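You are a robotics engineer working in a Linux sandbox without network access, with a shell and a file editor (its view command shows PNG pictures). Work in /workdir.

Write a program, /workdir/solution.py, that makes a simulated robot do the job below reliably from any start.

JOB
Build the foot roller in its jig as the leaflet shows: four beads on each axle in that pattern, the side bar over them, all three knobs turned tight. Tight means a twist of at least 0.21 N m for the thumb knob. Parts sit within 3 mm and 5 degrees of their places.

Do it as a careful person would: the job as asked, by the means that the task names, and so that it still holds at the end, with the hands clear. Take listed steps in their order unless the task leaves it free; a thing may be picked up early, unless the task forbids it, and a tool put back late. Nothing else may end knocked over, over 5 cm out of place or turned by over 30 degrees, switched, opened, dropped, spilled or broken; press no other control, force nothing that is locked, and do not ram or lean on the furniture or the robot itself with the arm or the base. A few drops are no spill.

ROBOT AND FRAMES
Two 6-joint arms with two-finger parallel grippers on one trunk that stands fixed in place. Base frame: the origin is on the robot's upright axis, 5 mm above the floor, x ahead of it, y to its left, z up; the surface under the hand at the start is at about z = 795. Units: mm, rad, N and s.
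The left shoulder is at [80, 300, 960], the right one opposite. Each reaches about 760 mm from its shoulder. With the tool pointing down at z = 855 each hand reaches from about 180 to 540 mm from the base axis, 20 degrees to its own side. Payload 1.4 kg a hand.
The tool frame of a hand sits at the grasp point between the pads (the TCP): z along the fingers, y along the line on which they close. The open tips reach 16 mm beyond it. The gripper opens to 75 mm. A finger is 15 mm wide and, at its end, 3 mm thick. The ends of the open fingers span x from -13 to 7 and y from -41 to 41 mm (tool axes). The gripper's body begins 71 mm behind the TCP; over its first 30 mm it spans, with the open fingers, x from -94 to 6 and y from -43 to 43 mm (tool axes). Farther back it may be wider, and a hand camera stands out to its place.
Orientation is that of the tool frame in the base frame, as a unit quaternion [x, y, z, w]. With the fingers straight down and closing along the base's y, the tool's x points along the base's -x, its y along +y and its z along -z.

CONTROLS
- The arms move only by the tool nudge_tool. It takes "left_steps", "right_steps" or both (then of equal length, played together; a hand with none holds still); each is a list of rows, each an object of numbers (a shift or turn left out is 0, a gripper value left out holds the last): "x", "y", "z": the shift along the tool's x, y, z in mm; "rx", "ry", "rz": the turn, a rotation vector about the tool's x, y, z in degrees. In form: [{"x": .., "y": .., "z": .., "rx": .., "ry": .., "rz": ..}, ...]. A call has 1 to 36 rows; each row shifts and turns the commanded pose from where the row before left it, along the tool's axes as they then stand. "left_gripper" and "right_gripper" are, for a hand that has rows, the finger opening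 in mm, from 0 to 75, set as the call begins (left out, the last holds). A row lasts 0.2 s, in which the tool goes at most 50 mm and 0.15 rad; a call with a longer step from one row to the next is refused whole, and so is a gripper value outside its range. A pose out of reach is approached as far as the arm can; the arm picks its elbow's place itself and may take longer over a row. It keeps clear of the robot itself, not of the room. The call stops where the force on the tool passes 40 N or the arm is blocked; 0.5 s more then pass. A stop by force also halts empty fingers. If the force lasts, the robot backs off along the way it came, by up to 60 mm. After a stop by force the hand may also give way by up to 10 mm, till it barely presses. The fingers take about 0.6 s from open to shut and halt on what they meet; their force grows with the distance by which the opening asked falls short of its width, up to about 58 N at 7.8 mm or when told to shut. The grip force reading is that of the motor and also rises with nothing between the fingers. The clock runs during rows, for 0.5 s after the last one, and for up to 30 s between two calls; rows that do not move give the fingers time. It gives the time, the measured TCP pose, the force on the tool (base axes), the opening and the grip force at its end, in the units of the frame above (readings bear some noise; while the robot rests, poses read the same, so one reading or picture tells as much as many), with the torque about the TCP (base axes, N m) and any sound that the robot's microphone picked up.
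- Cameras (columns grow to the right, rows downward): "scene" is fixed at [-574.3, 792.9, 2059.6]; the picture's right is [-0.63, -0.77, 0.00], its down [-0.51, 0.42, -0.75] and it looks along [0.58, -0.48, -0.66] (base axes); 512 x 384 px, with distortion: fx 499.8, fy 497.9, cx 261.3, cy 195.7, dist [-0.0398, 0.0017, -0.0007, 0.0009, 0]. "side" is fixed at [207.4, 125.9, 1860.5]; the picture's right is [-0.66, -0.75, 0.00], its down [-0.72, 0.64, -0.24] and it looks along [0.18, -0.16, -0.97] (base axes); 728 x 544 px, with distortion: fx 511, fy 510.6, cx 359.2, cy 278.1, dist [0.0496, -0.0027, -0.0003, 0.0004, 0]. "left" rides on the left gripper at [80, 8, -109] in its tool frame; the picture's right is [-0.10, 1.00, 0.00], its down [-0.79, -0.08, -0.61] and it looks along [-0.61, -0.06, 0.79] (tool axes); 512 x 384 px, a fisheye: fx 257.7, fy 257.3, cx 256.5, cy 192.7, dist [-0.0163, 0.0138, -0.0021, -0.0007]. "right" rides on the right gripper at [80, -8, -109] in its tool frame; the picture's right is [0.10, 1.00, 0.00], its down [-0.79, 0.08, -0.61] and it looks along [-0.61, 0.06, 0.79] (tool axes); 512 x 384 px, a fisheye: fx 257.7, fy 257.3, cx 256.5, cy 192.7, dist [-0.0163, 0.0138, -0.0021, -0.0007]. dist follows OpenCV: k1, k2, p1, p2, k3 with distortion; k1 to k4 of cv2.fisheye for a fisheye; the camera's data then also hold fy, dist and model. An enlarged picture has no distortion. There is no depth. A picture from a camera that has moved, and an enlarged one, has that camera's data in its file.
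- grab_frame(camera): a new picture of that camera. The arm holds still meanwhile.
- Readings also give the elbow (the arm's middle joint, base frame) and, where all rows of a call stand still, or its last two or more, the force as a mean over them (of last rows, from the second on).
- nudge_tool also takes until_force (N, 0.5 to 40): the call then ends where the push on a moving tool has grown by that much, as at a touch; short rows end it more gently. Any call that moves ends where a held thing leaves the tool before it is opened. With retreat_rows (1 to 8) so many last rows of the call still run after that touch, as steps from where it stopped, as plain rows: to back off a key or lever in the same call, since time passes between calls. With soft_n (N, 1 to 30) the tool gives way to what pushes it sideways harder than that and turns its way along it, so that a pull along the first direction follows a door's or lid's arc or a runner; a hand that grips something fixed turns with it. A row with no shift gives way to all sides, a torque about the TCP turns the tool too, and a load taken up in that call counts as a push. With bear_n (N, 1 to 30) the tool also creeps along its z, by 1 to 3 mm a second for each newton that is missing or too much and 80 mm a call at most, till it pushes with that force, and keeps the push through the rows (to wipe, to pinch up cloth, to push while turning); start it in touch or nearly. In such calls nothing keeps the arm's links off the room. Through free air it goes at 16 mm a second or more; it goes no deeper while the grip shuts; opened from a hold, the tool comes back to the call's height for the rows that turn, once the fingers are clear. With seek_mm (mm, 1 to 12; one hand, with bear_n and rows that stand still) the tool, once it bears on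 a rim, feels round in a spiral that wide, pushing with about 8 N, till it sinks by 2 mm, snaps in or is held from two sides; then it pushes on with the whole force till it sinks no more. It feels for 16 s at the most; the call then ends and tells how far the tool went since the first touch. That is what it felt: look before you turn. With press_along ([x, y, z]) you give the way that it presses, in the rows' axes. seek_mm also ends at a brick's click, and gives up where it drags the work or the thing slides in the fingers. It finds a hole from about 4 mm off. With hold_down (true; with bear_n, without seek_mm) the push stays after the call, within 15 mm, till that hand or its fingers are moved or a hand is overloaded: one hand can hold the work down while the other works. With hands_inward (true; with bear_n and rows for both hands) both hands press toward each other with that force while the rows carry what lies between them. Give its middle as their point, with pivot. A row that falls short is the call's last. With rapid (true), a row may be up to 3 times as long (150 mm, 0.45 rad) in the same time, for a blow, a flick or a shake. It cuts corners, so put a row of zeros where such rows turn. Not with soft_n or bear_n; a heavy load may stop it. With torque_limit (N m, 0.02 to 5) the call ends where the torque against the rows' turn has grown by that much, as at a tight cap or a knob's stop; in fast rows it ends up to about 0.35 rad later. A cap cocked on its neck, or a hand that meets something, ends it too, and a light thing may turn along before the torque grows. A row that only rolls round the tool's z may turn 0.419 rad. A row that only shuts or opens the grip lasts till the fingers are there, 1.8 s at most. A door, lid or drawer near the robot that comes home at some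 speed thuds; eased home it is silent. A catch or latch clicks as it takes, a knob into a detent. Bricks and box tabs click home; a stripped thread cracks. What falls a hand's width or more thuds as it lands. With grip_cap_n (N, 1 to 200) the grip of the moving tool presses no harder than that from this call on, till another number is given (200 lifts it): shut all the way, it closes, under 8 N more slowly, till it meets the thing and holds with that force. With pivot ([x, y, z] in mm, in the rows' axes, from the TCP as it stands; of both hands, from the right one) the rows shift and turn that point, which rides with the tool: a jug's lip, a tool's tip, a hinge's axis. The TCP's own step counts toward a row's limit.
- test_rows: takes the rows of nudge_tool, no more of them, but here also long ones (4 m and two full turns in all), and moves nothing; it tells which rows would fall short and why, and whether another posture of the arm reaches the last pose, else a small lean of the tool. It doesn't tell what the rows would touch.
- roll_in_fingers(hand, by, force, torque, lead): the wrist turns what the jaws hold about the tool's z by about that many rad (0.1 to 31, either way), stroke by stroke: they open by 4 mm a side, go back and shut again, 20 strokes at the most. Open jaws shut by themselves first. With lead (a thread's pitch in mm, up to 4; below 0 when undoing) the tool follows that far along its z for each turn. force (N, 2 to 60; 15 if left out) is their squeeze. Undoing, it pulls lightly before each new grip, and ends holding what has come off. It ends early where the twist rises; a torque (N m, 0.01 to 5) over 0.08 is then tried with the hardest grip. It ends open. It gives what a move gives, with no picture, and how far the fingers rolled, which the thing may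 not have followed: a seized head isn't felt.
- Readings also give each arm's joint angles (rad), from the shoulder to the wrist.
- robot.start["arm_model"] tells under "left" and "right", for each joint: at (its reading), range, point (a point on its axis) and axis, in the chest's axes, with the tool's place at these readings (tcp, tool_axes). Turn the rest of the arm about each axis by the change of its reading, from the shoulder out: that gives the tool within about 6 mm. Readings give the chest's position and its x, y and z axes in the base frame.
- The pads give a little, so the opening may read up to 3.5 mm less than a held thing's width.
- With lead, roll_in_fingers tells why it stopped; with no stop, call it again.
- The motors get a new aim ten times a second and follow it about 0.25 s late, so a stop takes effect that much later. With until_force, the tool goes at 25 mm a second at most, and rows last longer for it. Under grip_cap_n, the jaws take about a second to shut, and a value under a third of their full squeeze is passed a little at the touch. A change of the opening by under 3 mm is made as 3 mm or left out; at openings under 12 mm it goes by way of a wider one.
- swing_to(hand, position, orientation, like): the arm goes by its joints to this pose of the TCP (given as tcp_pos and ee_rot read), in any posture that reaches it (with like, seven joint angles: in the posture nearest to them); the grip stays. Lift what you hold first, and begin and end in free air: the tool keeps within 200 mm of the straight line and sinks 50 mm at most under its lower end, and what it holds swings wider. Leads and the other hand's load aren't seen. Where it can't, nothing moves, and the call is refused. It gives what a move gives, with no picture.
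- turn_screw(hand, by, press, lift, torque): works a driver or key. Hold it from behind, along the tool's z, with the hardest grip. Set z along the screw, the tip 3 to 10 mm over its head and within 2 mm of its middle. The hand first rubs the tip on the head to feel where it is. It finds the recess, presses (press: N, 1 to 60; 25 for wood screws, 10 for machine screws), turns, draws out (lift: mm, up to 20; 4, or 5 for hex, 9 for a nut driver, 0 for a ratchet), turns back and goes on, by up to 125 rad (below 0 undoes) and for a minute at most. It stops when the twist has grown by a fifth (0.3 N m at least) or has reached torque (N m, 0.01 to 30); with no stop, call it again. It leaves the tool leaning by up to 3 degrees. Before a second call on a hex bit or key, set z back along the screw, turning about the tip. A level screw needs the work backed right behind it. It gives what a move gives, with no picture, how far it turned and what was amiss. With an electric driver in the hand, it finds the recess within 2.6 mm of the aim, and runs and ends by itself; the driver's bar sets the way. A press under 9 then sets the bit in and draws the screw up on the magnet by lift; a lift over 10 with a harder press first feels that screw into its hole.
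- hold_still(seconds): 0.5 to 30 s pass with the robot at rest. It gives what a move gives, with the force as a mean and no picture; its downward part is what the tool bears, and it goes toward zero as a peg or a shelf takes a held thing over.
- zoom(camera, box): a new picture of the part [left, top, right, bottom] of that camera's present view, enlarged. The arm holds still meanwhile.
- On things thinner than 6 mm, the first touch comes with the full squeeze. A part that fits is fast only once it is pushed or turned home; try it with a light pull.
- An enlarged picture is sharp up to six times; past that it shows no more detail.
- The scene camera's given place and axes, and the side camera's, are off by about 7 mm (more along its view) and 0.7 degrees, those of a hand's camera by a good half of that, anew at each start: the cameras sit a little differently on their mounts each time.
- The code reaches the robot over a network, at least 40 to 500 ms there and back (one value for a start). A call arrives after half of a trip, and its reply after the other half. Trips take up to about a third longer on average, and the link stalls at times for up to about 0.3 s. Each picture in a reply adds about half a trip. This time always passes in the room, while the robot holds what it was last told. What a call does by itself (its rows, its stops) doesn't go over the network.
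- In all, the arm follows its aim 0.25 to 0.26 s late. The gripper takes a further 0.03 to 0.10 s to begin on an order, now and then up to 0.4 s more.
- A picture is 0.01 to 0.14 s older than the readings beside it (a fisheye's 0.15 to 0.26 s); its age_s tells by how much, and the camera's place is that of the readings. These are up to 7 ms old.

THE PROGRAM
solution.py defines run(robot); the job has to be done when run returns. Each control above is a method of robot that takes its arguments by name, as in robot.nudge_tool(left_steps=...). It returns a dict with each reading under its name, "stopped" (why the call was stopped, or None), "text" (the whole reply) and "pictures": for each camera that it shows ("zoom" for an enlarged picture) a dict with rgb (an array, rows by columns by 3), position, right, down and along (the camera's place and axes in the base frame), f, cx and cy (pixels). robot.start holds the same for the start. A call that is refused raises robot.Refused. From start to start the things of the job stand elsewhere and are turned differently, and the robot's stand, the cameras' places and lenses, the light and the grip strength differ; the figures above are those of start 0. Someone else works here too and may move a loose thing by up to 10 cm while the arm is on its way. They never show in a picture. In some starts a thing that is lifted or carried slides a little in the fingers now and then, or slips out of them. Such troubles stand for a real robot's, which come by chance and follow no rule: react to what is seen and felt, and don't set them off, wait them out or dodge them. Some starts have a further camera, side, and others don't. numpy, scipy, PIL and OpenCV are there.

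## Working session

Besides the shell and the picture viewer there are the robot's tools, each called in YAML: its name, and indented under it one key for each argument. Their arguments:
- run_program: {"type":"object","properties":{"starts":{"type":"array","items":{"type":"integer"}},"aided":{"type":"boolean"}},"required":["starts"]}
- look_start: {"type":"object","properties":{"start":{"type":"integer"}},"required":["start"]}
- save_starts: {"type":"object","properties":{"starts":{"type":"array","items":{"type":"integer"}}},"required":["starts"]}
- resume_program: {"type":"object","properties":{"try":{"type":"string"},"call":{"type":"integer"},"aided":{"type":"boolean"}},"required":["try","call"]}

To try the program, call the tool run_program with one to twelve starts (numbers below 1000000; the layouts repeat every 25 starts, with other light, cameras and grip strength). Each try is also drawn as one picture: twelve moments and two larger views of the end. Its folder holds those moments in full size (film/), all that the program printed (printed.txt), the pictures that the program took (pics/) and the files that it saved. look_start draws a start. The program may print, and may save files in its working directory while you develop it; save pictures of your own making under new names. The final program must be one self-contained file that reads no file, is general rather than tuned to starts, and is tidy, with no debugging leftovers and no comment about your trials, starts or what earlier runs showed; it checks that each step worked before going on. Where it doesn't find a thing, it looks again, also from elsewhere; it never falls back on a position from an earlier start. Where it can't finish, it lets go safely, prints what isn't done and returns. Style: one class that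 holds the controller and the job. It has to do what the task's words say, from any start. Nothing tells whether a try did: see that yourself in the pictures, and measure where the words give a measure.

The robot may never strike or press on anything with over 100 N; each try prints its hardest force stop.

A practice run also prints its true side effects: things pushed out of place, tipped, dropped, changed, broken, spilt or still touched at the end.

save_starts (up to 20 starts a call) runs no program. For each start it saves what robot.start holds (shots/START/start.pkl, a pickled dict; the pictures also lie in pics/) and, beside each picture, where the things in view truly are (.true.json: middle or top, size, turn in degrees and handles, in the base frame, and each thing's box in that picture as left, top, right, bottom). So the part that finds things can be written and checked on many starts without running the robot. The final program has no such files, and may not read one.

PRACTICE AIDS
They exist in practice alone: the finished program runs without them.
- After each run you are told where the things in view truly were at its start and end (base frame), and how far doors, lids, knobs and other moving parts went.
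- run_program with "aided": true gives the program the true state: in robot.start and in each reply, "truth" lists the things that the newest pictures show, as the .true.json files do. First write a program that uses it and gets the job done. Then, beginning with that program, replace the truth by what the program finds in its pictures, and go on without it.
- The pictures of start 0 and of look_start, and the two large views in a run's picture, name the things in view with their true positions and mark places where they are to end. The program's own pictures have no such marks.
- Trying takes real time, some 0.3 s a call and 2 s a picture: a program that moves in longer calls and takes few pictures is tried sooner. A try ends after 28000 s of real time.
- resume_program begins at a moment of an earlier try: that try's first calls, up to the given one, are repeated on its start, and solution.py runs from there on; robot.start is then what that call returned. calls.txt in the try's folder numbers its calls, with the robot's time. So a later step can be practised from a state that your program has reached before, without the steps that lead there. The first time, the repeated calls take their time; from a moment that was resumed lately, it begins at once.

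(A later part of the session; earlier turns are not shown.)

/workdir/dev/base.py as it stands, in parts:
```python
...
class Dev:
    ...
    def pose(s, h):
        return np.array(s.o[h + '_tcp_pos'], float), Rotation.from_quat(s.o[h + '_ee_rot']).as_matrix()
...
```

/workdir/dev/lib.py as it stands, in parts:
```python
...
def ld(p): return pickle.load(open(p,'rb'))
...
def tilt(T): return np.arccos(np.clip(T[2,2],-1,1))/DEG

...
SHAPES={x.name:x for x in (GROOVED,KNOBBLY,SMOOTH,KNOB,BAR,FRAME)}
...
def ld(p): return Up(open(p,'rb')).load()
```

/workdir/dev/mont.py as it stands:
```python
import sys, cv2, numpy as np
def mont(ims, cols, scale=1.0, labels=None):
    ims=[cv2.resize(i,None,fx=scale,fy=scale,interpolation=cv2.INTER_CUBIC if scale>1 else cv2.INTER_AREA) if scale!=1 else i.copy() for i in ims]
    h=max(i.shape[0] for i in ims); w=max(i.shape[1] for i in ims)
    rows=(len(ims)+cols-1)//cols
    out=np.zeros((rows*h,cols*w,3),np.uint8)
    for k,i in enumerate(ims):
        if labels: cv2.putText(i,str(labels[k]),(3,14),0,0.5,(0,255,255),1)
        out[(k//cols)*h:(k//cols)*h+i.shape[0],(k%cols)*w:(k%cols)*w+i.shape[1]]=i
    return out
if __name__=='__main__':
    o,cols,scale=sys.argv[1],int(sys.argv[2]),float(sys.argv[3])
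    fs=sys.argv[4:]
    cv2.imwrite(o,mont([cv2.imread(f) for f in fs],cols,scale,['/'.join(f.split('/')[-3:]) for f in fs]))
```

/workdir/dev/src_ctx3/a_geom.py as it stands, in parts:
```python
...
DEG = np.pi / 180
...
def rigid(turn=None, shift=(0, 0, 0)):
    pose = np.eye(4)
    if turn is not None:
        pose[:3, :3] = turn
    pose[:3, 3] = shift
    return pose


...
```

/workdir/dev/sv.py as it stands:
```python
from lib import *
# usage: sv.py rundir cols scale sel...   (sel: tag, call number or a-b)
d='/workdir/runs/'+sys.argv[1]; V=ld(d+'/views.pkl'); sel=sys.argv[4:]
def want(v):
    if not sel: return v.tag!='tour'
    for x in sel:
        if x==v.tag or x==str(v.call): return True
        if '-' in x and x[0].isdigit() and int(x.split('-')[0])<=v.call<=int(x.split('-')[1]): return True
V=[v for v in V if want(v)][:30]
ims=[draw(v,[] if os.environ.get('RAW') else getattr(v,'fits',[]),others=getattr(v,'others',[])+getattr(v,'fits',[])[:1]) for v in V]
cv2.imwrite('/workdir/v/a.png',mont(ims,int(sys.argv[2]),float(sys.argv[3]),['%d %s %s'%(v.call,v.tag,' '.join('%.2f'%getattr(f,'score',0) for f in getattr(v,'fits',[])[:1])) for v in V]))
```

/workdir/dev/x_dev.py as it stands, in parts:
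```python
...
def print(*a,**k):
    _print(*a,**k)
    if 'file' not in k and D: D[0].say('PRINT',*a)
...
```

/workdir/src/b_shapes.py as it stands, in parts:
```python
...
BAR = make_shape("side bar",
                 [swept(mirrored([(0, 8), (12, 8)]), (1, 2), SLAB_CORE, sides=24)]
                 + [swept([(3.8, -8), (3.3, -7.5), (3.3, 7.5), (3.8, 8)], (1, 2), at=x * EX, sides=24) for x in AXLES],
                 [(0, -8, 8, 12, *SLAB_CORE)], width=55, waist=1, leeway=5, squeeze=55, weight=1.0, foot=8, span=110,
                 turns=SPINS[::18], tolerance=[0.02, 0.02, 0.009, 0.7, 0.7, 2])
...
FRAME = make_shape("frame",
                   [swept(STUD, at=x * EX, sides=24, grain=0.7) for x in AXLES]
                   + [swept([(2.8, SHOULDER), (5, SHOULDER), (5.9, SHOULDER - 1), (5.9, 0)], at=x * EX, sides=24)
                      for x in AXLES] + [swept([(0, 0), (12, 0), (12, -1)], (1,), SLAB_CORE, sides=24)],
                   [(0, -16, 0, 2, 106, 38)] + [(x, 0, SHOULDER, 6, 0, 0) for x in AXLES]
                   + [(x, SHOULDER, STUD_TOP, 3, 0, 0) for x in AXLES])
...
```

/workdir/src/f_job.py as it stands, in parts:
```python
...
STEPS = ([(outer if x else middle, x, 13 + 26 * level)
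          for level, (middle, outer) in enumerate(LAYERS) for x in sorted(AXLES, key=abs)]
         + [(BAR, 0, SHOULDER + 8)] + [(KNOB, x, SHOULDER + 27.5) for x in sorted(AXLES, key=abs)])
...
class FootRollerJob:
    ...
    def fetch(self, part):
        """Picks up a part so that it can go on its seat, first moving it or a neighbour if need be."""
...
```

```bash
cd /workdir && cat > dev/t18.py <<'EOF'
from lib import *
import time
class J(FootRollerJob):
    def __init__(s,k):
        s.arms,Fp,s.mat,T=ld(f'/workdir/dev/w{k}.pkl'); s.frame=Record(shape=FRAME,pose=Fp); s.things=[Record(shape=SHAPES[n],pose=p) for n,p in T]; s.built=[]; s.clutter=np.zeros((0,3)); s.out=[]
        for a in s.arms: a.load=None
    def take(s,g):
        s.out.append('%s%s%.0f/%.0f'%(g.thing.shape.name[0],g.arm.name[0].upper(),np.arccos(-g.grip[2,2])/DEG,g.merit)); s.things=[t for t in s.things if t is not g.thing]
    def set_down(s,g): s.out.append('>t%.0f'%tilt(g.thing.pose)); s.things.append(g.thing)
for k in map(int,sys.argv[1:]):
    j=J(k); t0=time.time()
    for shape,x,z in STEPS:
        p=Record(shape=shape,pose=j.frame.pose@rigid(shift=(x,0,z)))
        try: j.fetch(p)
        except Exception as e: j.out.append('!!'+repr(e)); j.things=[t for t in j.things if t.shape is not BAR or shape is not BAR]
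        j.built.append(p)
    print(k,'%.0fs'%(time.time()-t0),' '.join(j.out),flush=True)
EOF
export OMP_NUM_THREADS=1; cd dev; (python3 t18.py 0 1 3 5 8 12 > /tmp/a.txt &  python3 t18.py 15 18 19 20 22 23 > /tmp/b.txt; wait); cat /tmp/a.txt /tmp/b.txt
```

```text
0 85s sL50/6 gR55/8 gL55/8 gR50/11 kR50/11 kL50/11 gR55/11 kR30/11 kL50/11 sR30/10 gR50/11 gR35/10 sL40/10 tR55/19 tR50/19 tL50/19
1 85s sL55/7 gR55/8 gL55/8 gL50/11 kR50/11 kL50/11 gR50/10 kR30/11 kL30/10 sR50/11 gR30/10 gL30/10 sL45/10 tR50/18 tR50/18 tL0/10 >t0 tL50/19
3 77s sR50/6 gR55/8 gL55/8 gR50/11 kL55/10 kR50/8 gR50/11 kR55/9 kR50/6 sL50/9 gR30/10 gR30/8 sL50/10 tR55/19 tL55/6 !!LookupError('no thumb knob is seen where a hand can take it')
5 53s sL55/7 gR55/8 gL55/7 gL50/10 kR55/11 kL50/11 gR50/10 kR50/11 kL40/12 sR50/11 gR35/10 gL40/10 !!LookupError('no side bar is seen where a hand can take it') tR55/16 !!LookupError('no thumb knob is seen where a hand can take it') !!LookupError('no thumb knob is seen where a hand can take it')
8 101s sL50/5 gL55/7 gL50/6 gR50/10 kR50/11 kL50/11 gR50/11 kR50/8 kL30/7 sR30/10 gR15/11 gL15/10 sL30/10 tR30/17 tR50/14 tL15/1 >t0 tL50/19
12 50s sL50/6 gR55/8 gL55/8 gL50/11 kR50/12 kL50/11 gL50/11 kR50/11 kL50/11 sL55/8 gL50/8 gL40/10 sR55/3 tL55/15 tR55/17 tR55/11
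15 85s sR55/7 gL55/7 gL50/6 gR50/11 kR50/12 kL50/11 gR30/10 kR35/11 kL30/10 sL35/11 gR15/8 gL50/8 sR15/10 tR55/19 !!LookupError('no thumb knob is seen where a hand can take it') !!LookupError('no thumb knob is seen where a hand can take it')
18 78s sL55/7 gR50/6 gR50/6 gR50/10 kR50/12 kL50/11 gR30/10 kR45/11 kR50/10 sR15/11 gR15/9 !!LookupError('no grooved bead is seen where a hand can take it') sL50/10 tR30/18 tR35/18 !!LookupError('no thumb knob is seen where a hand can take it')
19 81s sL55/7 gR55/8 gL55/8 gR50/11 kR50/12 kL50/11 gR30/10 kR30/11 kR30/10 sR15/11 gR50/12 gR15/11 sR15/10 tR15/19 tR15/19 tR30/18
20 72s sR55/8 gR55/8 gL55/8 gR50/10 kR50/11 kR50/10 gR30/12 kR40/1 kL50/10 sL50/11 gR55/10 gL50/11 sR35/10 tR30/18 tR0/10 >t0 tR50/18 !!LookupError('no thumb knob is seen where a hand can take it')
22 112s sR55/7 gR55/8 gL55/7 gR50/11 kR55/10 kL50/11 gR50/10 kL35/11 kL50/11 sL30/11 gL30/11 gR40/8 tL35/12 >t0 tL30/12 >t0 sR55/1 tL50/19 tR50/19 tL50/19
23 53s sL55/7 gR55/8 gL55/8 gR55/11 kR55/11 kL50/12 gR50/10 kR50/12 kL40/11 sR50/11 gR55/10 gL50/11 tR30/12 >t0 !!LookupError('no side bar is seen where a hand can take it') tR55/15 tR55/16 tL55/16
```

run_program:
  starts: [0]
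  aided: true

```text
start 0: the program ran to its end; ended at 2883 s after 1642 calls; force stops 0; side effects: none; picture: runs/022_start0/film.png
truly, at the start (base frame, mm): grooved roller bead middle [558.0, -206.0, 814.0], turned -113.0 degrees; knobbly roller bead middle [506.0, 197.0, 817.0], turned -85.0 degrees; knobbly roller bead middle [333.0, -276.0, 817.0], turned -88.0 degrees; grooved roller bead middle [271.0, 151.0, 817.0], turned -112.0 degrees; smooth roller bead middle [421.0, 322.0, 808.0], turned -29.0 degrees; grooved roller bead middle [409.0, -342.0, 815.0], turned 134.0 degrees; grooved roller bead middle [269.0, 252.0, 817.0], turned -108.0 degrees; smooth roller bead middle [325.0, -347.0, 814.0], turned -60.0 degrees; grooved roller bead middle [305.0, -188.0, 817.0], turned -21.0 degrees; knobbly roller bead middle [536.0, -316.0, 817.0], turned 11.0 degrees; knobbly roller bead middle [350.0, 104.0, 817.0], turned 116.0 degrees; grooved roller bead middle [346.0, 280.0, 813.0], turned -62.0 degrees; roller side bar middle [368.0, -35.0, 820.0], turned -88.0 degrees; thumb knob middle [284.0, -105.0, 816.0], turned -1.0 degrees; thumb knob middle [418.0, 133.0, 816.0], turned -145.0 degrees; thumb knob middle [281.0, 80.0, 816.0], turned -168.0 degrees
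truly, at the end (base frame, mm): grooved roller bead middle [466.0, -31.0, 885.0], turned -155.0 degrees; knobbly roller bead middle [465.0, 29.0, 859.0], turned -116.0 degrees; knobbly roller bead middle [464.0, 29.0, 885.0], turned -81.0 degrees; grooved roller bead middle [465.0, 29.0, 833.0], turned 175.0 degrees; smooth roller bead middle [466.0, -31.0, 911.0], turned -73.0 degrees; grooved roller bead middle [468.0, -91.0, 833.0], turned -114.0 degrees; grooved roller bead middle [465.0, 29.0, 911.0], turned 131.0 degrees; smooth roller bead middle [466.0, -31.0, 833.0], turned 1.0 degrees; grooved roller bead middle [466.0, -30.0, 859.0], turned 37.0 degrees; knobbly roller bead middle [468.0, -91.0, 859.0], turned 88.0 degrees; knobbly roller bead middle [468.0, -91.0, 885.0], turned 76.0 degrees; grooved roller bead middle [469.0, -91.0, 911.0], turned 158.0 degrees; roller side bar middle [466.0, -31.0, 934.0], turned -89.0 degrees; thumb knob middle [260.0, -114.0, 808.0], turned -70.0 degrees; thumb knob middle [343.0, 203.0, 819.0], turned -108.0 degrees; thumb knob middle [467.0, -31.0, 953.0], turned -168.0 degrees
Looking again: the grooved bead isn't where it was seen.
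Looking again: the thumb knob doesn't go on its axle.
Looking again: the thumb knob doesn't go on its axle.
Looking again: the thumb knob doesn't go on its axle.
Looking again: the thumb knob doesn't go on its axle.
Looking again: the thumb knob doesn't go on its axle.
Looking again: the thumb knob isn't where it was seen.
Not done, as the thumb knob could not be put in its place. Still missing: thumb knob, thumb knob
```

```bash
cd /workdir && L=runs/022_start0/log.txt; wc -l $L; grep -E "STEP|PRINT|STOP|TEXT|END|frame" $L | cut -c1-150; sed -n 1,45p $L | cut -c1-200
```

```text
574 runs/022_start0/log.txt
[70 116] frame [446.59 -36.28  23.73] 91 0.58 0.0010400232750390078
[70 116] CK STEP 0 smooth bead t=157
[104 204] CK STEP 1 grooved bead t=269
[107 221] PRINT Looking again: the grooved bead isn't where it was seen.
[214 433] CK STEP 2 grooved bead t=567
[245 497] CK STEP 3 grooved bead t=656
[281 564] CK STEP 4 knobbly bead t=759
[311 626] CK STEP 5 knobbly bead t=851
[340 685] CK STEP 6 grooved bead t=954
[386 763] CK STEP 7 knobbly bead t=1127
[416 819] CK STEP 8 knobbly bead t=1209
[449 882] CK STEP 9 smooth bead t=1304
[491 944] CK STEP 10 grooved bead t=1417
[528 1007] CK STEP 11 grooved bead t=1500
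[559 1065] CK STEP 12 side bar t=1580
[590 1112] CK STEP 13 thumb knob t=1662
[731 1437] CK STEP 14 thumb knob t=2838
[794 1510] PRINT Looking again: the thumb knob doesn't go on its axle.
[975 1778] PRINT Looking again: the thumb knob doesn't go on its axle.
[1149 2035] PRINT Looking again: the thumb knob doesn't go on its axle.
[1309 2283] PRINT Looking again: the thumb knob doesn't go on its axle.
[1476 2540] PRINT Looking again: the thumb knob doesn't go on its axle.
[1570 2756] PRINT Looking again: the thumb knob isn't where it was seen.
[1642 2883] PRINT Not done, as the thumb knob could not be put in its place. Still missing: thumb knob, thumb knob
[1642 2883] END t=4795
[70 116] parts B(348,-39,25 t0)/0.76 k(515,-321,22 t0)/0.74 k(331,100,22 t0)/0.72 s(304,-352,18 t21)/0.71 k(488,193,21 t0)/0.71 T(400,129,18 t0)/0.68 k(312,-280,21 t0)/0.68 s(403,319,13 t0)/0.66 T(262
[70 116] frame [446.59 -36.28  23.73] 91 0.58 0.0010400232750390078
[70 116] CK STEP 0 smooth bead t=157
[70 116] take right s(304,-352,18 t21) lean 60 head -62 merit 7.1
[75 159]   settle True 1 [-0.0 -0.3 0.2 | -1.1 0.5 -0.3]
[78 164]   fit@78 see_load 0.78 [0.3 0.3 0.1 | -1.2 0.9 1.1]
[78 164]   fit@73 take 0.62 [0.4 0.5 0.4 | 1.0 -0.5 0.4]
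[78 164]  gap 41.0 load [-0.87  0.   -0.49  0.84  0.57  5.34]
[80 175]  way lean 61 head 2 low 9 sweep 0 merit -2.3 eye [437. 240. 149.]
[83 176]   fit@82 see_load 0.65 [-0.5 -0.4 -0.1 | 0.5 2.3 -1.6] [  0.7   1.6 146.1] [ 1.4 -0.1  0.1 -0.3 -2.3  1.7]
[90 183]   settle True 7 [-0.2 -0.6 -0.7 | 0.3 0.5 1.4]
[91 186]   sink 15.0 [0.5, -0.3, 0.8]
[93 186]   fit@92 see_load 0.64 [0.7 0.3 -0.0 | 1.5 -1.2 0.5] [ -0.7  -1.5 133.8] [ 1.   0.2  0.3 -1.3 -1.   1.2]
[96 188]   fit@95 see_load 0.67 [-0.3 0.2 -0.1 | 0.2 -0.3 -0.9] [ -0.4  -0.7 124.2] [ 0.9  0.1  0.3 -1.3 -0.8  1.9]
[96 188]   settle True 0 [-0.2 0.1 -0.3 | 0.7 -0.4 1.2]
[97 192]   sink 13.5 [-1.0, -0.5, 0.1]
[99 192]   fit@98 see_load 0.68 [0.3 -0.1 -0.2 | 0.3 0.1 0.4] [ -0.5  -0.5 110.9] [ 0.8 -0.   0.4 -1.9 -0.9  1.6]
[104 204]   fit@103 height_of 0.29 [0.1 0.0 -0.0 | -0.3 -0.0 0.6] [-0.   0.3 13.6] [ 1.7  0.6  0.6 -1.  -1.2  2. ]
[104 204] CK STEP 1 grooved bead t=269
[104 204] take right g(538,-210,18 t22) lean 60 head 12 merit 11.4
[107 221]   fit@107 take 0.21 [0.0 0.1 -0.0 | -1.7 -2.1 -0.9]
[107 221] PRINT Looking again: the grooved bead isn't where it was seen.
[110 224]   fit@109 height_of 0.04 [-0.0 0.1 0.0 | 0.1 -0.0 6.1] [-60.   -0.1  19.1] [ 0.5  2.2  0.7  0.5 -0.7 -0.3]
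[112 224]   fit@111 height_of 0.04 [0.0 0.0 0.0 | 0.2 -0.0 7.6] [-60.   -0.2  20.6] [ 0.5  2.1  0.7  0.5 -0.7 -0.3]
[178 342] parts k(516,-321,21 t0)/0.76 B(348,-39,24 t0)/0.68 k(312,-281,21 t0)/0.67 T(404,125,19 t60)/0.66 k(331,100,22 t0)/0.66 k(488,194,21 t0)/0.64 T(262,77,19 t0)/0.63 s(403,319,12 t0)/0.61 T(264,
[178 342] take right g(388,-346,19 t28) lean 60 head -67 merit 9.2
[181 380]   settle True 0 [-0.1 -0.1 0.2 | -0.6 0.2 -1.0]
[184 385]   fit@184 see_load 0.64 [0.5 0.2 0.1 | -0.1 0.7 0.2]
[184 385]   fit@180 take 0.53 [-0.5 -0.1 -0.0 | -0.1 0.3 1.4]
[184 385]  gap 40.2 load [-0.87  0.   -0.49  0.64  0.52  5.52]
[186 398]  way lean 61 head 52 low 0 sweep 0 merit -0.5 eye [225.  68. 129.]
[189 399]   fit@188 see_load 0.40 [1.5 -1.6 -0.0 | 1.5 1.5 -5.7] [-61.5  -0.2 141.7] [-2.2 -1.2  0.5 -1.3 -0.6  0.8]
[194 406]   settle True 5 [0.3 -0.4 -2.1 | 0.6 0.1 -0.6]
[195 409]   sink 13.3 [-1.4, 0.0, 0.2]
[197 409]   fit@196 see_load 0.43 [0.4 -0.2 0.0 | 0.6 -0.7 0.5] [-60.8  -2.1 133.5] [-1.7 -1.5  0.5 -2.  -0.3  0.4]
[200 412]   fit@199 see_load 0.49 [-1.1 0.4 0.0 | -0.3 0.4 -0.2] [-58.8   0.4 124.9] [-1.6 -1.5  0.6 -1.6 -0.9  0.4]
[200 412]   settle True 0 [-1.2 0.1 0.1 | -0.4 0.9 1.9]
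[201 415]   sink 8.2 [-2.0, -1.8, 2.7]
[203 415]   fit@202 see_load 0.50 [0.2 0.4 0.0 | 0.1 -0.3 0.3] [-59.1  -0.4 116.8] [-1.3 -1.7  1.3 -1.8 -0.6  0.1]
[206 418]   fit@205 see_load 0.51 [-0.2 -0.2 -0.0 | -0.2 0.3 -0.9] [-59.2  -0.1 123. ] [-1.4 -1.5  0.6 -1.6 -0.9  1. ]
[206 418]   settle True 0 [-0.2 -0.1 0.0 | 0.1 0.8 0.0]
[207 421]   sink 13.9 [-0.8, 0.1, -0.1]
[209 421]   fit@208 see_load 0.57 [0.4 0.5 -0.0 | 0.0 -0.3 0.3] [-59.7   0.1 109.2] [-1.1 -1.7  1.4 -1.6 -0.6  0.7]
[214 433]   fit@213 height_of 0.32 [-0.1 -0.2 0.0 | -0.1 -0.2 1.1] [-60.2   0.1  14.1] [-1.  -1.7  1.4 -1.4  0.1  1.2]
[214 433] CK STEP 2 grooved bead t=567
```

```bash
cd /workdir; L=runs/022_start0/log.txt; grep -E "take (left|right)|way lean" $L | cut -c1-100 | head -40; echo; for k in "take" height_of; do echo $k $(grep -E "fit@[0-9]+ $k" $L | awk '{print $5}'); done; awk '/STEP 12/,/PRINT/' $L | cut -c1-150 | head -120
```

```text
[70 116] take right s(304,-352,18 t21) lean 60 head -62 merit 7.1
[80 175]  way lean 61 head 2 low 9 sweep 0 merit -2.3 eye [437. 240. 149.]
[104 204] take right g(538,-210,18 t22) lean 60 head 12 merit 11.4
[178 342] take right g(388,-346,19 t28) lean 60 head -67 merit 9.2
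[186 398]  way lean 61 head 52 low 0 sweep 0 merit -0.5 eye [225.  68. 129.]
[214 433] take right g(251,149,21 t0) lean 55 head 74 merit 6.9
[225 472]  way lean 55 head 2 low 9 sweep 0 merit -2.4 eye [436. 296. 149.]
[245 497] take left g(285,-192,22 t0) lean 50 head -66 merit 10.2
[255 536]  way lean 51 head -8 low 0 sweep 0 merit -0.7 eye [ 343. -293.  164.]
[281 564] take right k(516,-321,21 t0) lean 50 head -46 merit 10.9
[291 604]  way lean 48 head 31 low 9 sweep 0 merit -1.6 eye [318. 148. 154.]
[311 626] take left k(488,194,21 t0) lean 50 head -6 merit 10.4
[320 662]  way lean 51 head -38 low 0 sweep 0 merit -0.1 eye [ 261. -178.  163.]
[340 685] take right g(605,-273,13 t0) lean 45 head 8 merit 10.1
[351 722]  way lean 45 head 11 low 0 sweep 0 merit -0.5 eye [342. 219. 178.]
[386 763] take right k(331,100,22 t0) lean 30 head 68 merit 10.2
[395 797]  way lean 30 head 31 low 0 sweep 0 merit -0.0 eye [295. 134. 155.]
[416 819] take left k(312,-281,21 t0) lean 55 head -51 merit 10.2
[426 852]  way lean 55 head -39 low 0 sweep 0 merit -0.1 eye [ 241. -160.  169.]
[449 882] take left s(403,319,12 t0) lean 30 head 5 merit 10.1
[458 913]  way lean 30 head -39 low 0 sweep 0 merit -0.0 eye [ 296. -249.  234.]
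[491 944] take left g(327,277,17 t19) lean 40 head 85 merit 10.3
[503 983]  way lean 39 head -59 low 0 sweep 0 merit -0.3 eye [ 235. -247.  233.]
[528 1007] take right g(250,250,20 t0) lean 50 head 123 merit 9.6
[538 1044]  way lean 49 head 2 low 0 sweep 0 merit -0.9 eye [435. 299. 187.]
[559 1065] take left B(348,-39,24 t0) lean 40 head -89 merit 10.2
[568 1094]  way lean 40 head -88 low 0 sweep 0 merit -1.0 eye [ 194. -102.  240.]
[590 1112] take right T(262,77,19 t0) lean 55 head 67 merit 18.3
[599 1146]  way lean 54 head 102 low 0 sweep 130 merit 8.0 eye [531. 224. 208.]
[624 1175]  way lean 75 head 101 low 0 sweep 130 merit 10.1 eye [531. 224. 209.]
[731 1437] take right T(264,-109,19 t0) lean 50 head 76 merit 17.9
[741 1468]  way lean 51 head 91 low 0 sweep 130 merit 5.2 eye [533. 166. 210.]
[871 1650] take right T(262,-107,19 t0) lean 50 head 67 merit 18.0
[885 1707]  way lean 50 head 91 low 0 sweep 130 merit 6.2 eye [536. 165. 211.]
[1052 1919] take right T(256,-103,18 t0) lean 50 head 70 merit 18.1
[1064 1972]  way lean 50 head 91 low 0 sweep 130 merit 6.7 eye [532. 163. 207.]
[1226 2176] take right T(255,-98,18 t0) lean 50 head 72 merit 18.0
[1234 2227]  way lean 50 head 91 low 0 sweep 130 merit 5.4 eye [535. 163. 212.]
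[1386 2424] take right T(401,129,17 t0) lean 50 head 40 merit 17.9
[1402 2487]  way lean 50 head 82 low 0 sweep 130 merit 6.9 eye [532. 165. 211.]

take 0.62 0.21 0.53 0.53 0.58 0.63 0.63 0.60 0.69 0.61 0.68 0.53 0.57 0.76 0.59 0.59 0.59 0.57 0.55 0.52 0.29 0.16
height_of 0.29 0.04 0.04 0.32 0.35 0.44 0.36 0.36 0.39 0.33 0.39 0.49 0.47 0.45 0.45 0.59 0.48 0.44 0.29 0.47 0.14 0.13 0.08 0.08 0.12 0.12 0.12 0.12 0.13 0.11 0.10 0.10
[559 1065] CK STEP 12 side bar t=1580
[559 1065] take left B(348,-39,24 t0) lean 40 head -89 merit 10.2
[563 1080]   settle True 0 [0.0 -0.3 0.0 | 0.5 0.2 0.0]
[566 1085]   fit@566 see_load 0.42 [-0.3 -0.7 -0.2 | 0.8 -2.9 0.1]
[566 1085]   fit@562 take 0.76 [-0.2 -0.1 0.0 | 2.3 0.7 0.7]
[566 1085]  gap 54.5 load [0.5 0.5 -179.8 | 9.1 -0.0 0.6]
[568 1094]  way lean 40 head -88 low 0 sweep 0 merit -1.0 eye [ 194. -102.  240.]
[571 1094]   fit@570 see_load 0.48 [0.1 0.6 -0.1 | -0.0 1.4 -1.3] [  2.4  -0.8 141.1] [-0.2 -1.3  1.1 -0.1 -1.4  0.4]
[577 1101]   settle True 6 [0.6 0.8 -0.2 | 0.3 0.1 -1.8]
[579 1101]   fit@578 see_load 0.50 [0.0 -0.2 0.0 | -0.4 -0.5 -0.3] [ -0.5  -0.  139.9] [ 0.2 -0.8  1.4 -0.3 -1.6  0.5]
[580 1103]   settle True 1 [0.7 0.4 -0.1 | 0.3 0.3 -1.0]
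[582 1103]   fit@581 see_load 0.50 [0.0 0.1 -0.0 | 0.1 0.2 -0.0] [  0.4  -0.5 141. ] [ 0.1 -1.1  1.4 -0.1 -1.5  0.6]
[582 1103]   settle True 0 [0.7 0.5 -0.1 | 0.4 0.5 -1.0]
[583 1106]   sink 12.5 [-2.9, 1.3, -0.6]
[585 1106]   fit@584 see_load 0.48 [0.1 0.0 0.1 | -0.6 -0.6 0.5] [ -0.3  -0.  129. ] [ 0.8 -0.4  0.9 -0.5 -1.5  0.8]
[590 1112]   fit@589 height_of 0.45 [-0.0 0.1 -0.1 | -0.1 -0.1 0.7] [ -0.1   0.1 114.7] [-0.3 -0.3  0.5 -1.1 -1.5  0.6]
[590 1112] CK STEP 13 thumb knob t=1662
[590 1112] take right T(262,77,19 t0) lean 55 head 67 merit 18.3
[594 1128]   settle True 0 [0.1 -0.2 0.2 | -0.2 0.2 1.3]
[597 1133]   fit@597 see_load 0.55 [0.7 -0.5 -0.0 | -0.7 -0.1 0.2]
[597 1133]   fit@593 take 0.59 [-0.2 0.2 -0.0 | -1.3 -2.7 2.4]
[597 1133]  gap 29.0 load [-0.81  0.   -0.58  7.09  0.49  8.7 ]
[599 1146]  way lean 54 head 102 low 0 sweep 130 merit 8.0 eye [531. 224. 208.]
[602 1147]   fit@601 see_load 0.55 [-0.5 -0.2 0.0 | -0.2 1.8 -1.9] [  0.4   1.5 144.5] [ 2.9  0.6  0.7 -0.3 -0.2  1.7]
[603 1149]   settle True 1 [-0.7 -0.6 0.4 | -0.0 0.3 -0.3]
[605 1149]   fit@604 see_load 0.56 [-0.2 -0.0 -0.0 | -0.9 1.5 0.2] [  2.    1.  145.5] [ 3.   0.7  0.8  0.6 -1.4  1.4]
[612 1156]   settle True 7 [-0.9 -0.3 0.0 | -0.5 0.1 -0.0]
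[614 1156]   fit@613 see_load 0.56 [0.1 0.1 -0.0 | -0.2 0.1 -0.0] [  0.3   0.8 145.5] [ 3.   0.7  0.8  0.8 -1.7  1.5]
[615 1158]   settle True 1 [-0.8 -0.5 0.2 | -0.4 0.2 -0.1]
[617 1158]   fit@616 see_load 0.55 [-0.1 -0.0 -0.0 | -0.1 0.0 0.0] [  0.4   0.5 145.5] [ 2.8  0.5  1.   0.8 -1.6  1.4]
[617 1158]   settle True 0 [-0.9 -0.5 0.2 | -0.4 0.2 -0.0]
[618 1161]   sink 7.3 [-4.3, -2.5, 1.4]
[620 1161]   fit@619 see_load 0.57 [1.0 -0.5 0.0 | 0.6 -0.8 1.1] [ -0.3   0.1 139.3] [ 2.9  0.7  1.2  0.3 -1.3  0.4]
[621 1167]   twist 130 0.06 g 29.0
[624 1175]  way lean 75 head 101 low 0 sweep 130 merit 10.1 eye [531. 224. 209.]
[626 1175]   fit@625 height_of 0.59 [0.1 0.0 -0.0 | -0.3 -0.0 5.3] [ -0.    0.3 138.8] [ 1.9 -0.   1.4 -1.   0.2  1.7]
[629 1188]   twist 130 0.07 g 28.8
[633 1201]   twist 130 0.02 g 28.8
[637 1215]   twist 130 0.06 g 28.5
[641 1228]   twist 130 0.10 g 28.8
[645 1242]   twist 130 0.08 g 28.8
[648 1243]   fit@647 height_of 0.48 [-0.1 -0.1 -0.0 | -0.1 0.0 3.7] [  0.    0.1 137.2] [ 1.6  0.1  1.3 -0.9 -0.3  1.1]
[651 1256]   twist 130 0.09 g 29.0
[656 1271]   twist 130 0.08 g 29.0
[660 1284]   twist 130 0.05 g 29.0
[664 1298]   twist 130 0.04 g 29.0
[669 1312]   twist 130 0.06 g 29.0
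[672 1314]   fit@671 height_of 0.44 [-0.1 -0.1 -0.0 | 0.0 0.1 1.8] [  0.1  -0.  135.3] [ 1.5  0.   1.3 -1.   0.4  1.6]
[675 1326]   twist 130 0.04 g 29.0
[679 1340]   twist 130 0.07 g 29.0
[683 1350]   twist 22 0.10 g 29.0
[684 1351]   twist 22 0.09 g 29.0
[685 1353]   twist 22 0.06 g 29.0
[686 1355]   twist 22 0.08 g 29.0
[687 1357]   twist 22 0.05 g 29.0
[688 1359]   twist 22 0.03 g 29.0
[692 1368]   twist 22 0.06 g 29.0
[693 1370]   twist 22 0.06 g 29.0
[694 1372]   twist 22 0.06 g 29.0
[695 1374]   twist 22 0.04 g 29.0
[696 1376]   twist 22 0.07 g 29.0
[697 1378]   twist 22 0.08 g 29.0
[701 1387]   twist 22 0.04 g 29.0
[702 1389]   twist 22 0.07 g 29.0
[703 1391]   twist 22 0.04 g 29.0
[704 1393]   twist 22 0.04 g 29.0
[705 1395]   twist 22 0.03 g 29.0
[706 1396]   twist 22 0.06 g 29.0
[709 1398]   fit@708 height_of 0.29 [-0.0 -0.0 -0.0 | 0.2 -0.0 0.3] [ -0.   -0.1 133.8] [ 1.6  0.3  1.2 -0.3  0.1  2. ]
[713 1408]   twist 22 0.04 g 29.0
[714 1410]   twist 22 0.06 g 29.0
[715 1412]   twist 22 0.09 g 29.0
[716 1414]   twist 22 0.05 g 29.0
[717 1415]   twist 22 0.06 g 29.0
[718 1417]   twist 22 0.23 g 29.0
[722 1427]   twist 22 0.49 g 29.0
[727 1434]   twist 22 0.60 g 28.5
[731 1437]   fit@730 height_of 0.47 [-0.1 -0.0 -0.0 | 0.1 0.1 -0.1] [  0.1  -0.1 133.4] [ 1.1 -0.1  1.3  0.8  0.2 -0.5]
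[731 1437] CK STEP 14 thumb knob t=2838
[731 1437] take right T(264,-109,19 t0) lean 50 head 76 merit 17.9
[736 1452]   settle True 1 [0.5 -0.4 -0.4 | 0.7 0.5 -0.4]
[739 1457]   fit@739 see_load 0.56 [0.0 0.3 -0.1 | -0.3 -1.3 0.7]
[739 1457]   fit@734 take 0.59 [-0.4 -0.2 0.0 | -1.2 -1.3 1.4]
[739 1457]  gap 29.0 load [-0.77 -0.01 -0.63  5.06  0.45  6.65]
[741 1468]  way lean 51 head 91 low 0 sweep 130 merit 5.2 eye [533. 166. 210.]
[744 1469]   fit@743 see_load 0.46 [-0.8 0.3 -0.0 | 1.1 -0.8 -1.5] [-59.8   0.2 145.5] [ 0.7  0.2  0.1 -1.   0.7  1.4]
[744 1469]   settle True 0 [-1.1 0.3 -0.1 | -0.2 -0.1 -0.0]
[745 1472]   sink 5.4 [-3.8, -2.9, 3.5]
[747 1472]   fit@746 see_load 0.46 [-0.4 -0.3 0.0 | 0.4 -1.5 1.2] [-59.9  -1.1 141.3] [ 1.   0.5  0.1 -1.3  1.9  0.2]
[750 1474]   fit@749 see_load 0.46 [-0.3 0.0 0.0 | -0.4 0.9 -0.6] [-59.1  -0.6 143.8] [ 0.5  0.2 -0.6 -1.   1.3  0.7]
[752 1477]   settle True 2 [-0.8 0.8 -0.5 | 0.0 0.2 -0.6]
[754 1477]   fit@753 see_load 0.48 [-0.1 0.0 -0.0 | 0.2 -0.0 -0.0] [-59.7  -0.3 144.9] [ 0.4  0.   0.  -1.1  1.4  0.7]
[754 1477]   settle True 0 [-0.9 0.8 -0.6 | 0.2 0.2 -0.6]
[755 1480]   sink 4.5 [-3.1, -0.9, 3.2]
[757 1480]   fit@756 see_load 0.49 [-0.3 -0.1 0.1 | 0.1 -0.3 1.0] [-58.6  -1.5 141.4] [ 1.   0.6  0.4 -1.2  1.7 -0.2]
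[760 1483]   fit@759 see_load 0.49 [0.2 -0.2 0.1 | -0.1 0.2 -1.0] [-59.1  -2.4 143.6] [ 1.   0.8 -0.6 -1.1  1.4  0.8]
[763 1486]   settle True 3 [-0.1 0.1 0.2 | 0.0 0.2 0.6]
[765 1486]   fit@764 see_load 0.43 [0.1 0.3 0.1 | -0.0 -1.2 -0.7] [-61.    0.  145.3] [ 0.5  0.8  0.4 -0.9  0.1  1.3]
[766 1488]   settle True 1 [0.4 0.2 0.6 | -0.1 -0.0 0.1]
[768 1488]   fit@767 see_load 0.46 [0.7 0.2 -0.0 | 0.0 1.4 0.8] [-58.7  -0.1 146.4] [ 0.3  0.3  0.1 -1.1  0.9  0.8]
[769 1489]   settle True 1 [0.7 1.0 0.0 | -0.5 0.4 0.0]
[771 1489]   fit@770 see_load 0.50 [-1.2 0.1 0.0 | 0.2 -0.8 -0.5] [-60.6   0.1 145. ] [ 0.2  0.3  0.2 -1.2 -0.2  1.2]
[772 1491]   settle True 1 [-0.4 0.6 0.5 | 0.2 -0.4 -0.4]
[773 1494]   sink 5.0 [-2.9, -1.0, 3.5]
[775 1494]   fit@774 see_load 0.49 [0.2 -0.5 0.0 | -0.2 0.0 1.4] [-59.   -1.2 141.5] [ 0.9  0.7  0.4 -1.2  1.7 -0.1]
[778 1496]   fit@777 see_load 0.47 [0.2 0.3 0.0 | -0.0 0.1 -1.7] [-59.1  -0.7 145.8] [ 0.3  0.3  0.3 -1.   0.4  1.6]
[779 1497]   settle True 1 [0.1 0.8 -0.1 | 0.3 0.2 -0.7]
[781 1497]   fit@780 see_load 0.48 [-0.1 0.2 0.0 | 0.3 -0.4 0.1] [-60.2  -0.7 144.9] [ 0.3  0.4  0.3 -1.2  0.3  1.4]
[781 1497]   settle True 0 [0.1 1.0 -0.0 | 0.5 -0.2 -0.6]
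[782 1500]   sink 5.1 [-3.5, -1.3, 2.4]
[784 1500]   fit@783 see_load 0.45 [-0.1 -0.4 0.0 | -0.1 0.5 1.5] [-58.8  -1.7 141.3] [ 1.   0.6  0.3 -1.3  1.9  0.1]
[787 1503]   fit@786 see_load 0.50 [0.3 0.1 -0.0 | -0.0 -0.4 -1.5] [-60.3  -0.9 144.6] [ 0.3  0.1  0.3 -1.1  0.5  1.5]
[788 1504]   settle True 1 [0.3 0.5 -0.1 | 0.3 -0.2 -1.5]
[790 1504]   fit@789 see_load 0.51 [-0.1 0.0 0.0 | 0.3 -0.2 0.6] [-60.5  -0.6 144.6] [ 0.3  0.3  0.2 -1.4  0.6  1. ]
[790 1504]   settle True 0 [0.2 0.5 -0.1 | 0.6 -0.4 -0.9]
[791 1508]   sink 4.1 [-2.3, -0.7, 3.2]
[793 1508]   fit@792 see_load 0.46 [-0.6 -0.2 0.0 | -0.2 1.1 1.0] [-58.1  -2.  141.4] [ 1.2  0.6  0.3 -1.4  1.6 -0. ]
[794 1510] PRINT Looking again: the thumb knob doesn't go on its axle.
```

```bash
cd /workdir/dev && python3 sv.py 022_start0 4 0.75 616 617 619 620 743 744 746 747 753 754 756 757
```

```text
(no output)
```

View /workdir/v/a.png

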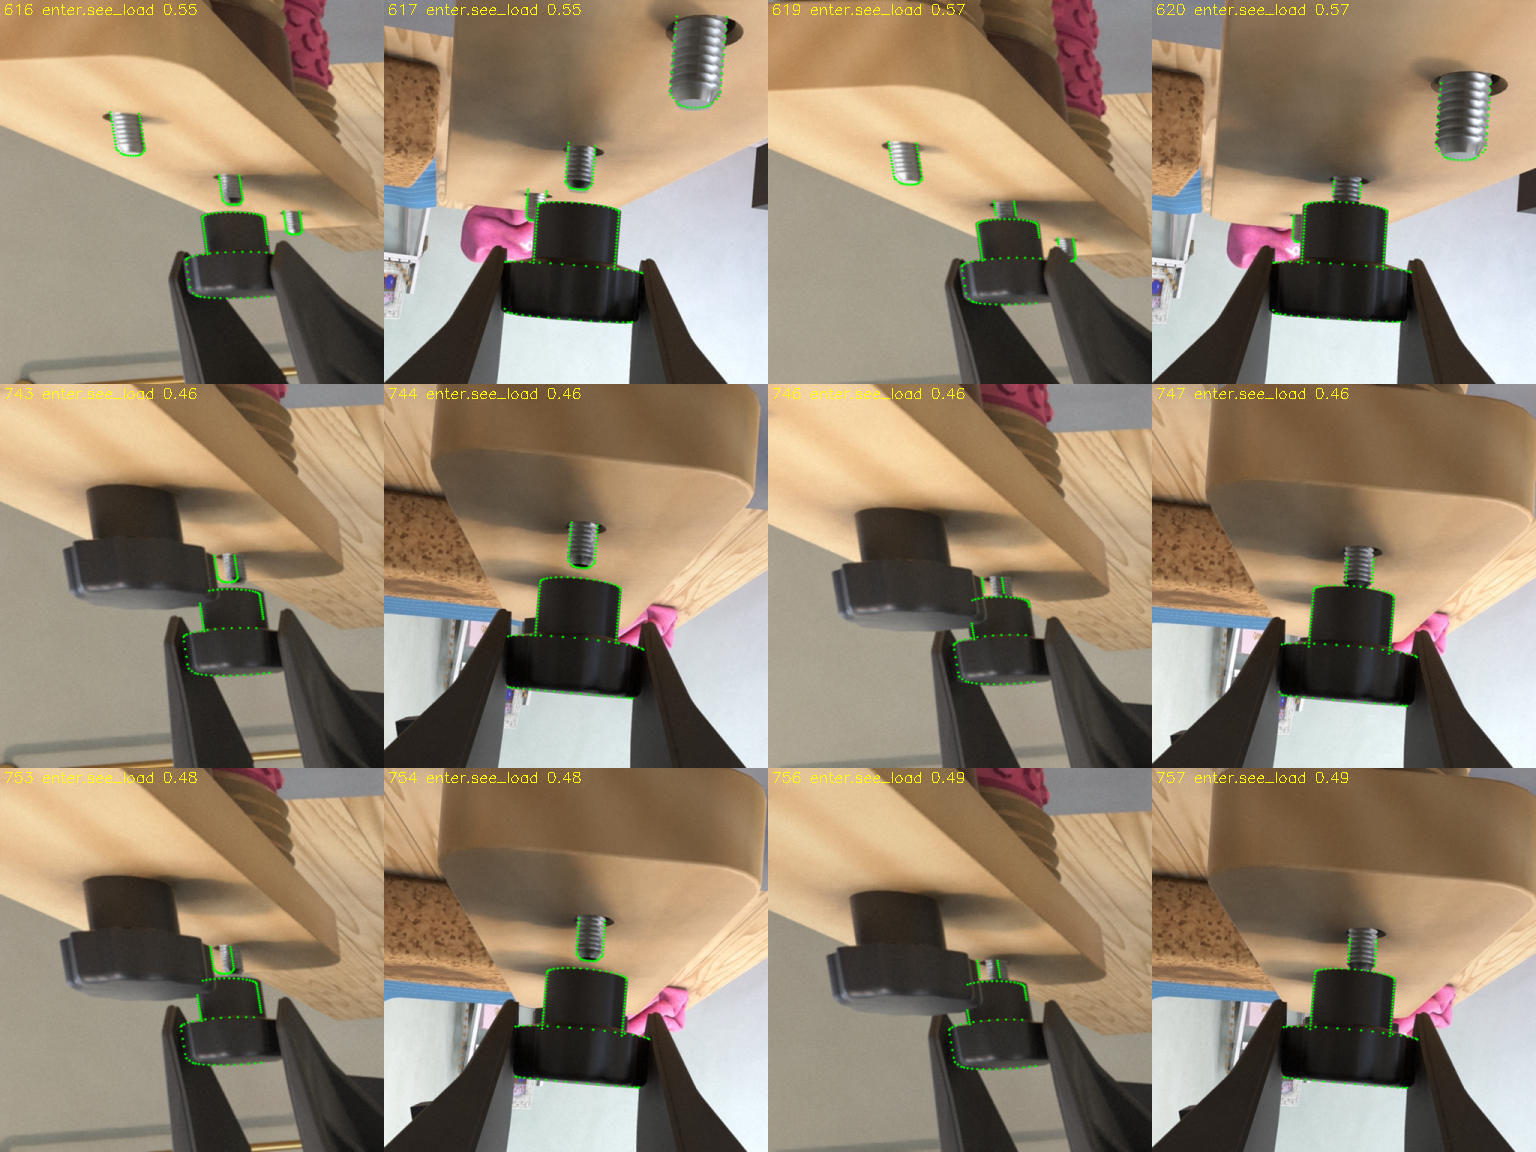

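```bash
cd /workdir/dev && L=../runs/022_start0/log.txt; grep -E "parts|set_down" $L | tail -12 | cut -c1-150; awk '/^\[1386/,/^\[1402/' $L | cut -c1-150;  awk '/^\[1552/,/^\[1571/' $L | cut -c1-150; sed -i 's/^ims=\[draw(\(.*\)) for v in V\]/ims=[np.ascontiguousarray(draw(\1)[::-1,::-1]) for v in V]/' sv.py; python3 sv.py 022_start0 4 0.6 103 104 107 213 214 589 590 708 709 $(grep -E "fit@[0-9]+ take" $L | tail -2 | sed 's/.*fit@\([0-9]*\).*/\1/')
```

```text
[795 1512] set_down T(264,-109,19 t0)
[871 1650] parts T(404,125,19 t61)/0.68 T(262,-107,19 t0)/0.62
[976 1781] set_down T(262,-107,19 t0)
[1052 1919] parts T(404,125,19 t61)/0.64 T(256,-103,18 t0)/0.60
[1150 2037] set_down T(256,-103,18 t0)
[1226 2176] parts T(401,128,16 t0)/0.68 T(255,-98,18 t0)/0.61
[1310 2285] set_down T(255,-98,18 t0)
[1386 2424] parts T(401,129,17 t0)/0.66 T(241,-117,11 t67)/0.57
[1477 2543] set_down T(401,129,17 t0)
[1554 2689] parts T(407,128,19 t61)/0.67 T(241,-117,11 t68)/0.58
[1562 2732] set_down T(316,198,20 t0)
[1642 2883] parts T(240,-117,11 t67)/0.63 T(324,200,23 t91)/0.50
[1386 2424] parts T(401,129,17 t0)/0.66 T(241,-117,11 t67)/0.57
[1386 2424] take right T(401,129,17 t0) lean 50 head 40 merit 17.9
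[1397 2468]   settle True 7 [0.2 0.4 0.2 | -0.3 -0.3 0.7]
[1400 2473]   fit@1400 see_load 0.58 [0.2 0.3 -0.2 | -1.5 -0.6 0.9]
[1400 2473]   fit@1389 take 0.52 [-0.3 -0.1 -0.2 | -0.8 -2.3 4.9]
[1400 2473]  gap 28.8 load [-0.76  0.   -0.64  6.    0.42  8.39]
[1402 2487]  way lean 50 head 82 low 0 sweep 130 merit 6.9 eye [532. 165. 211.]
```

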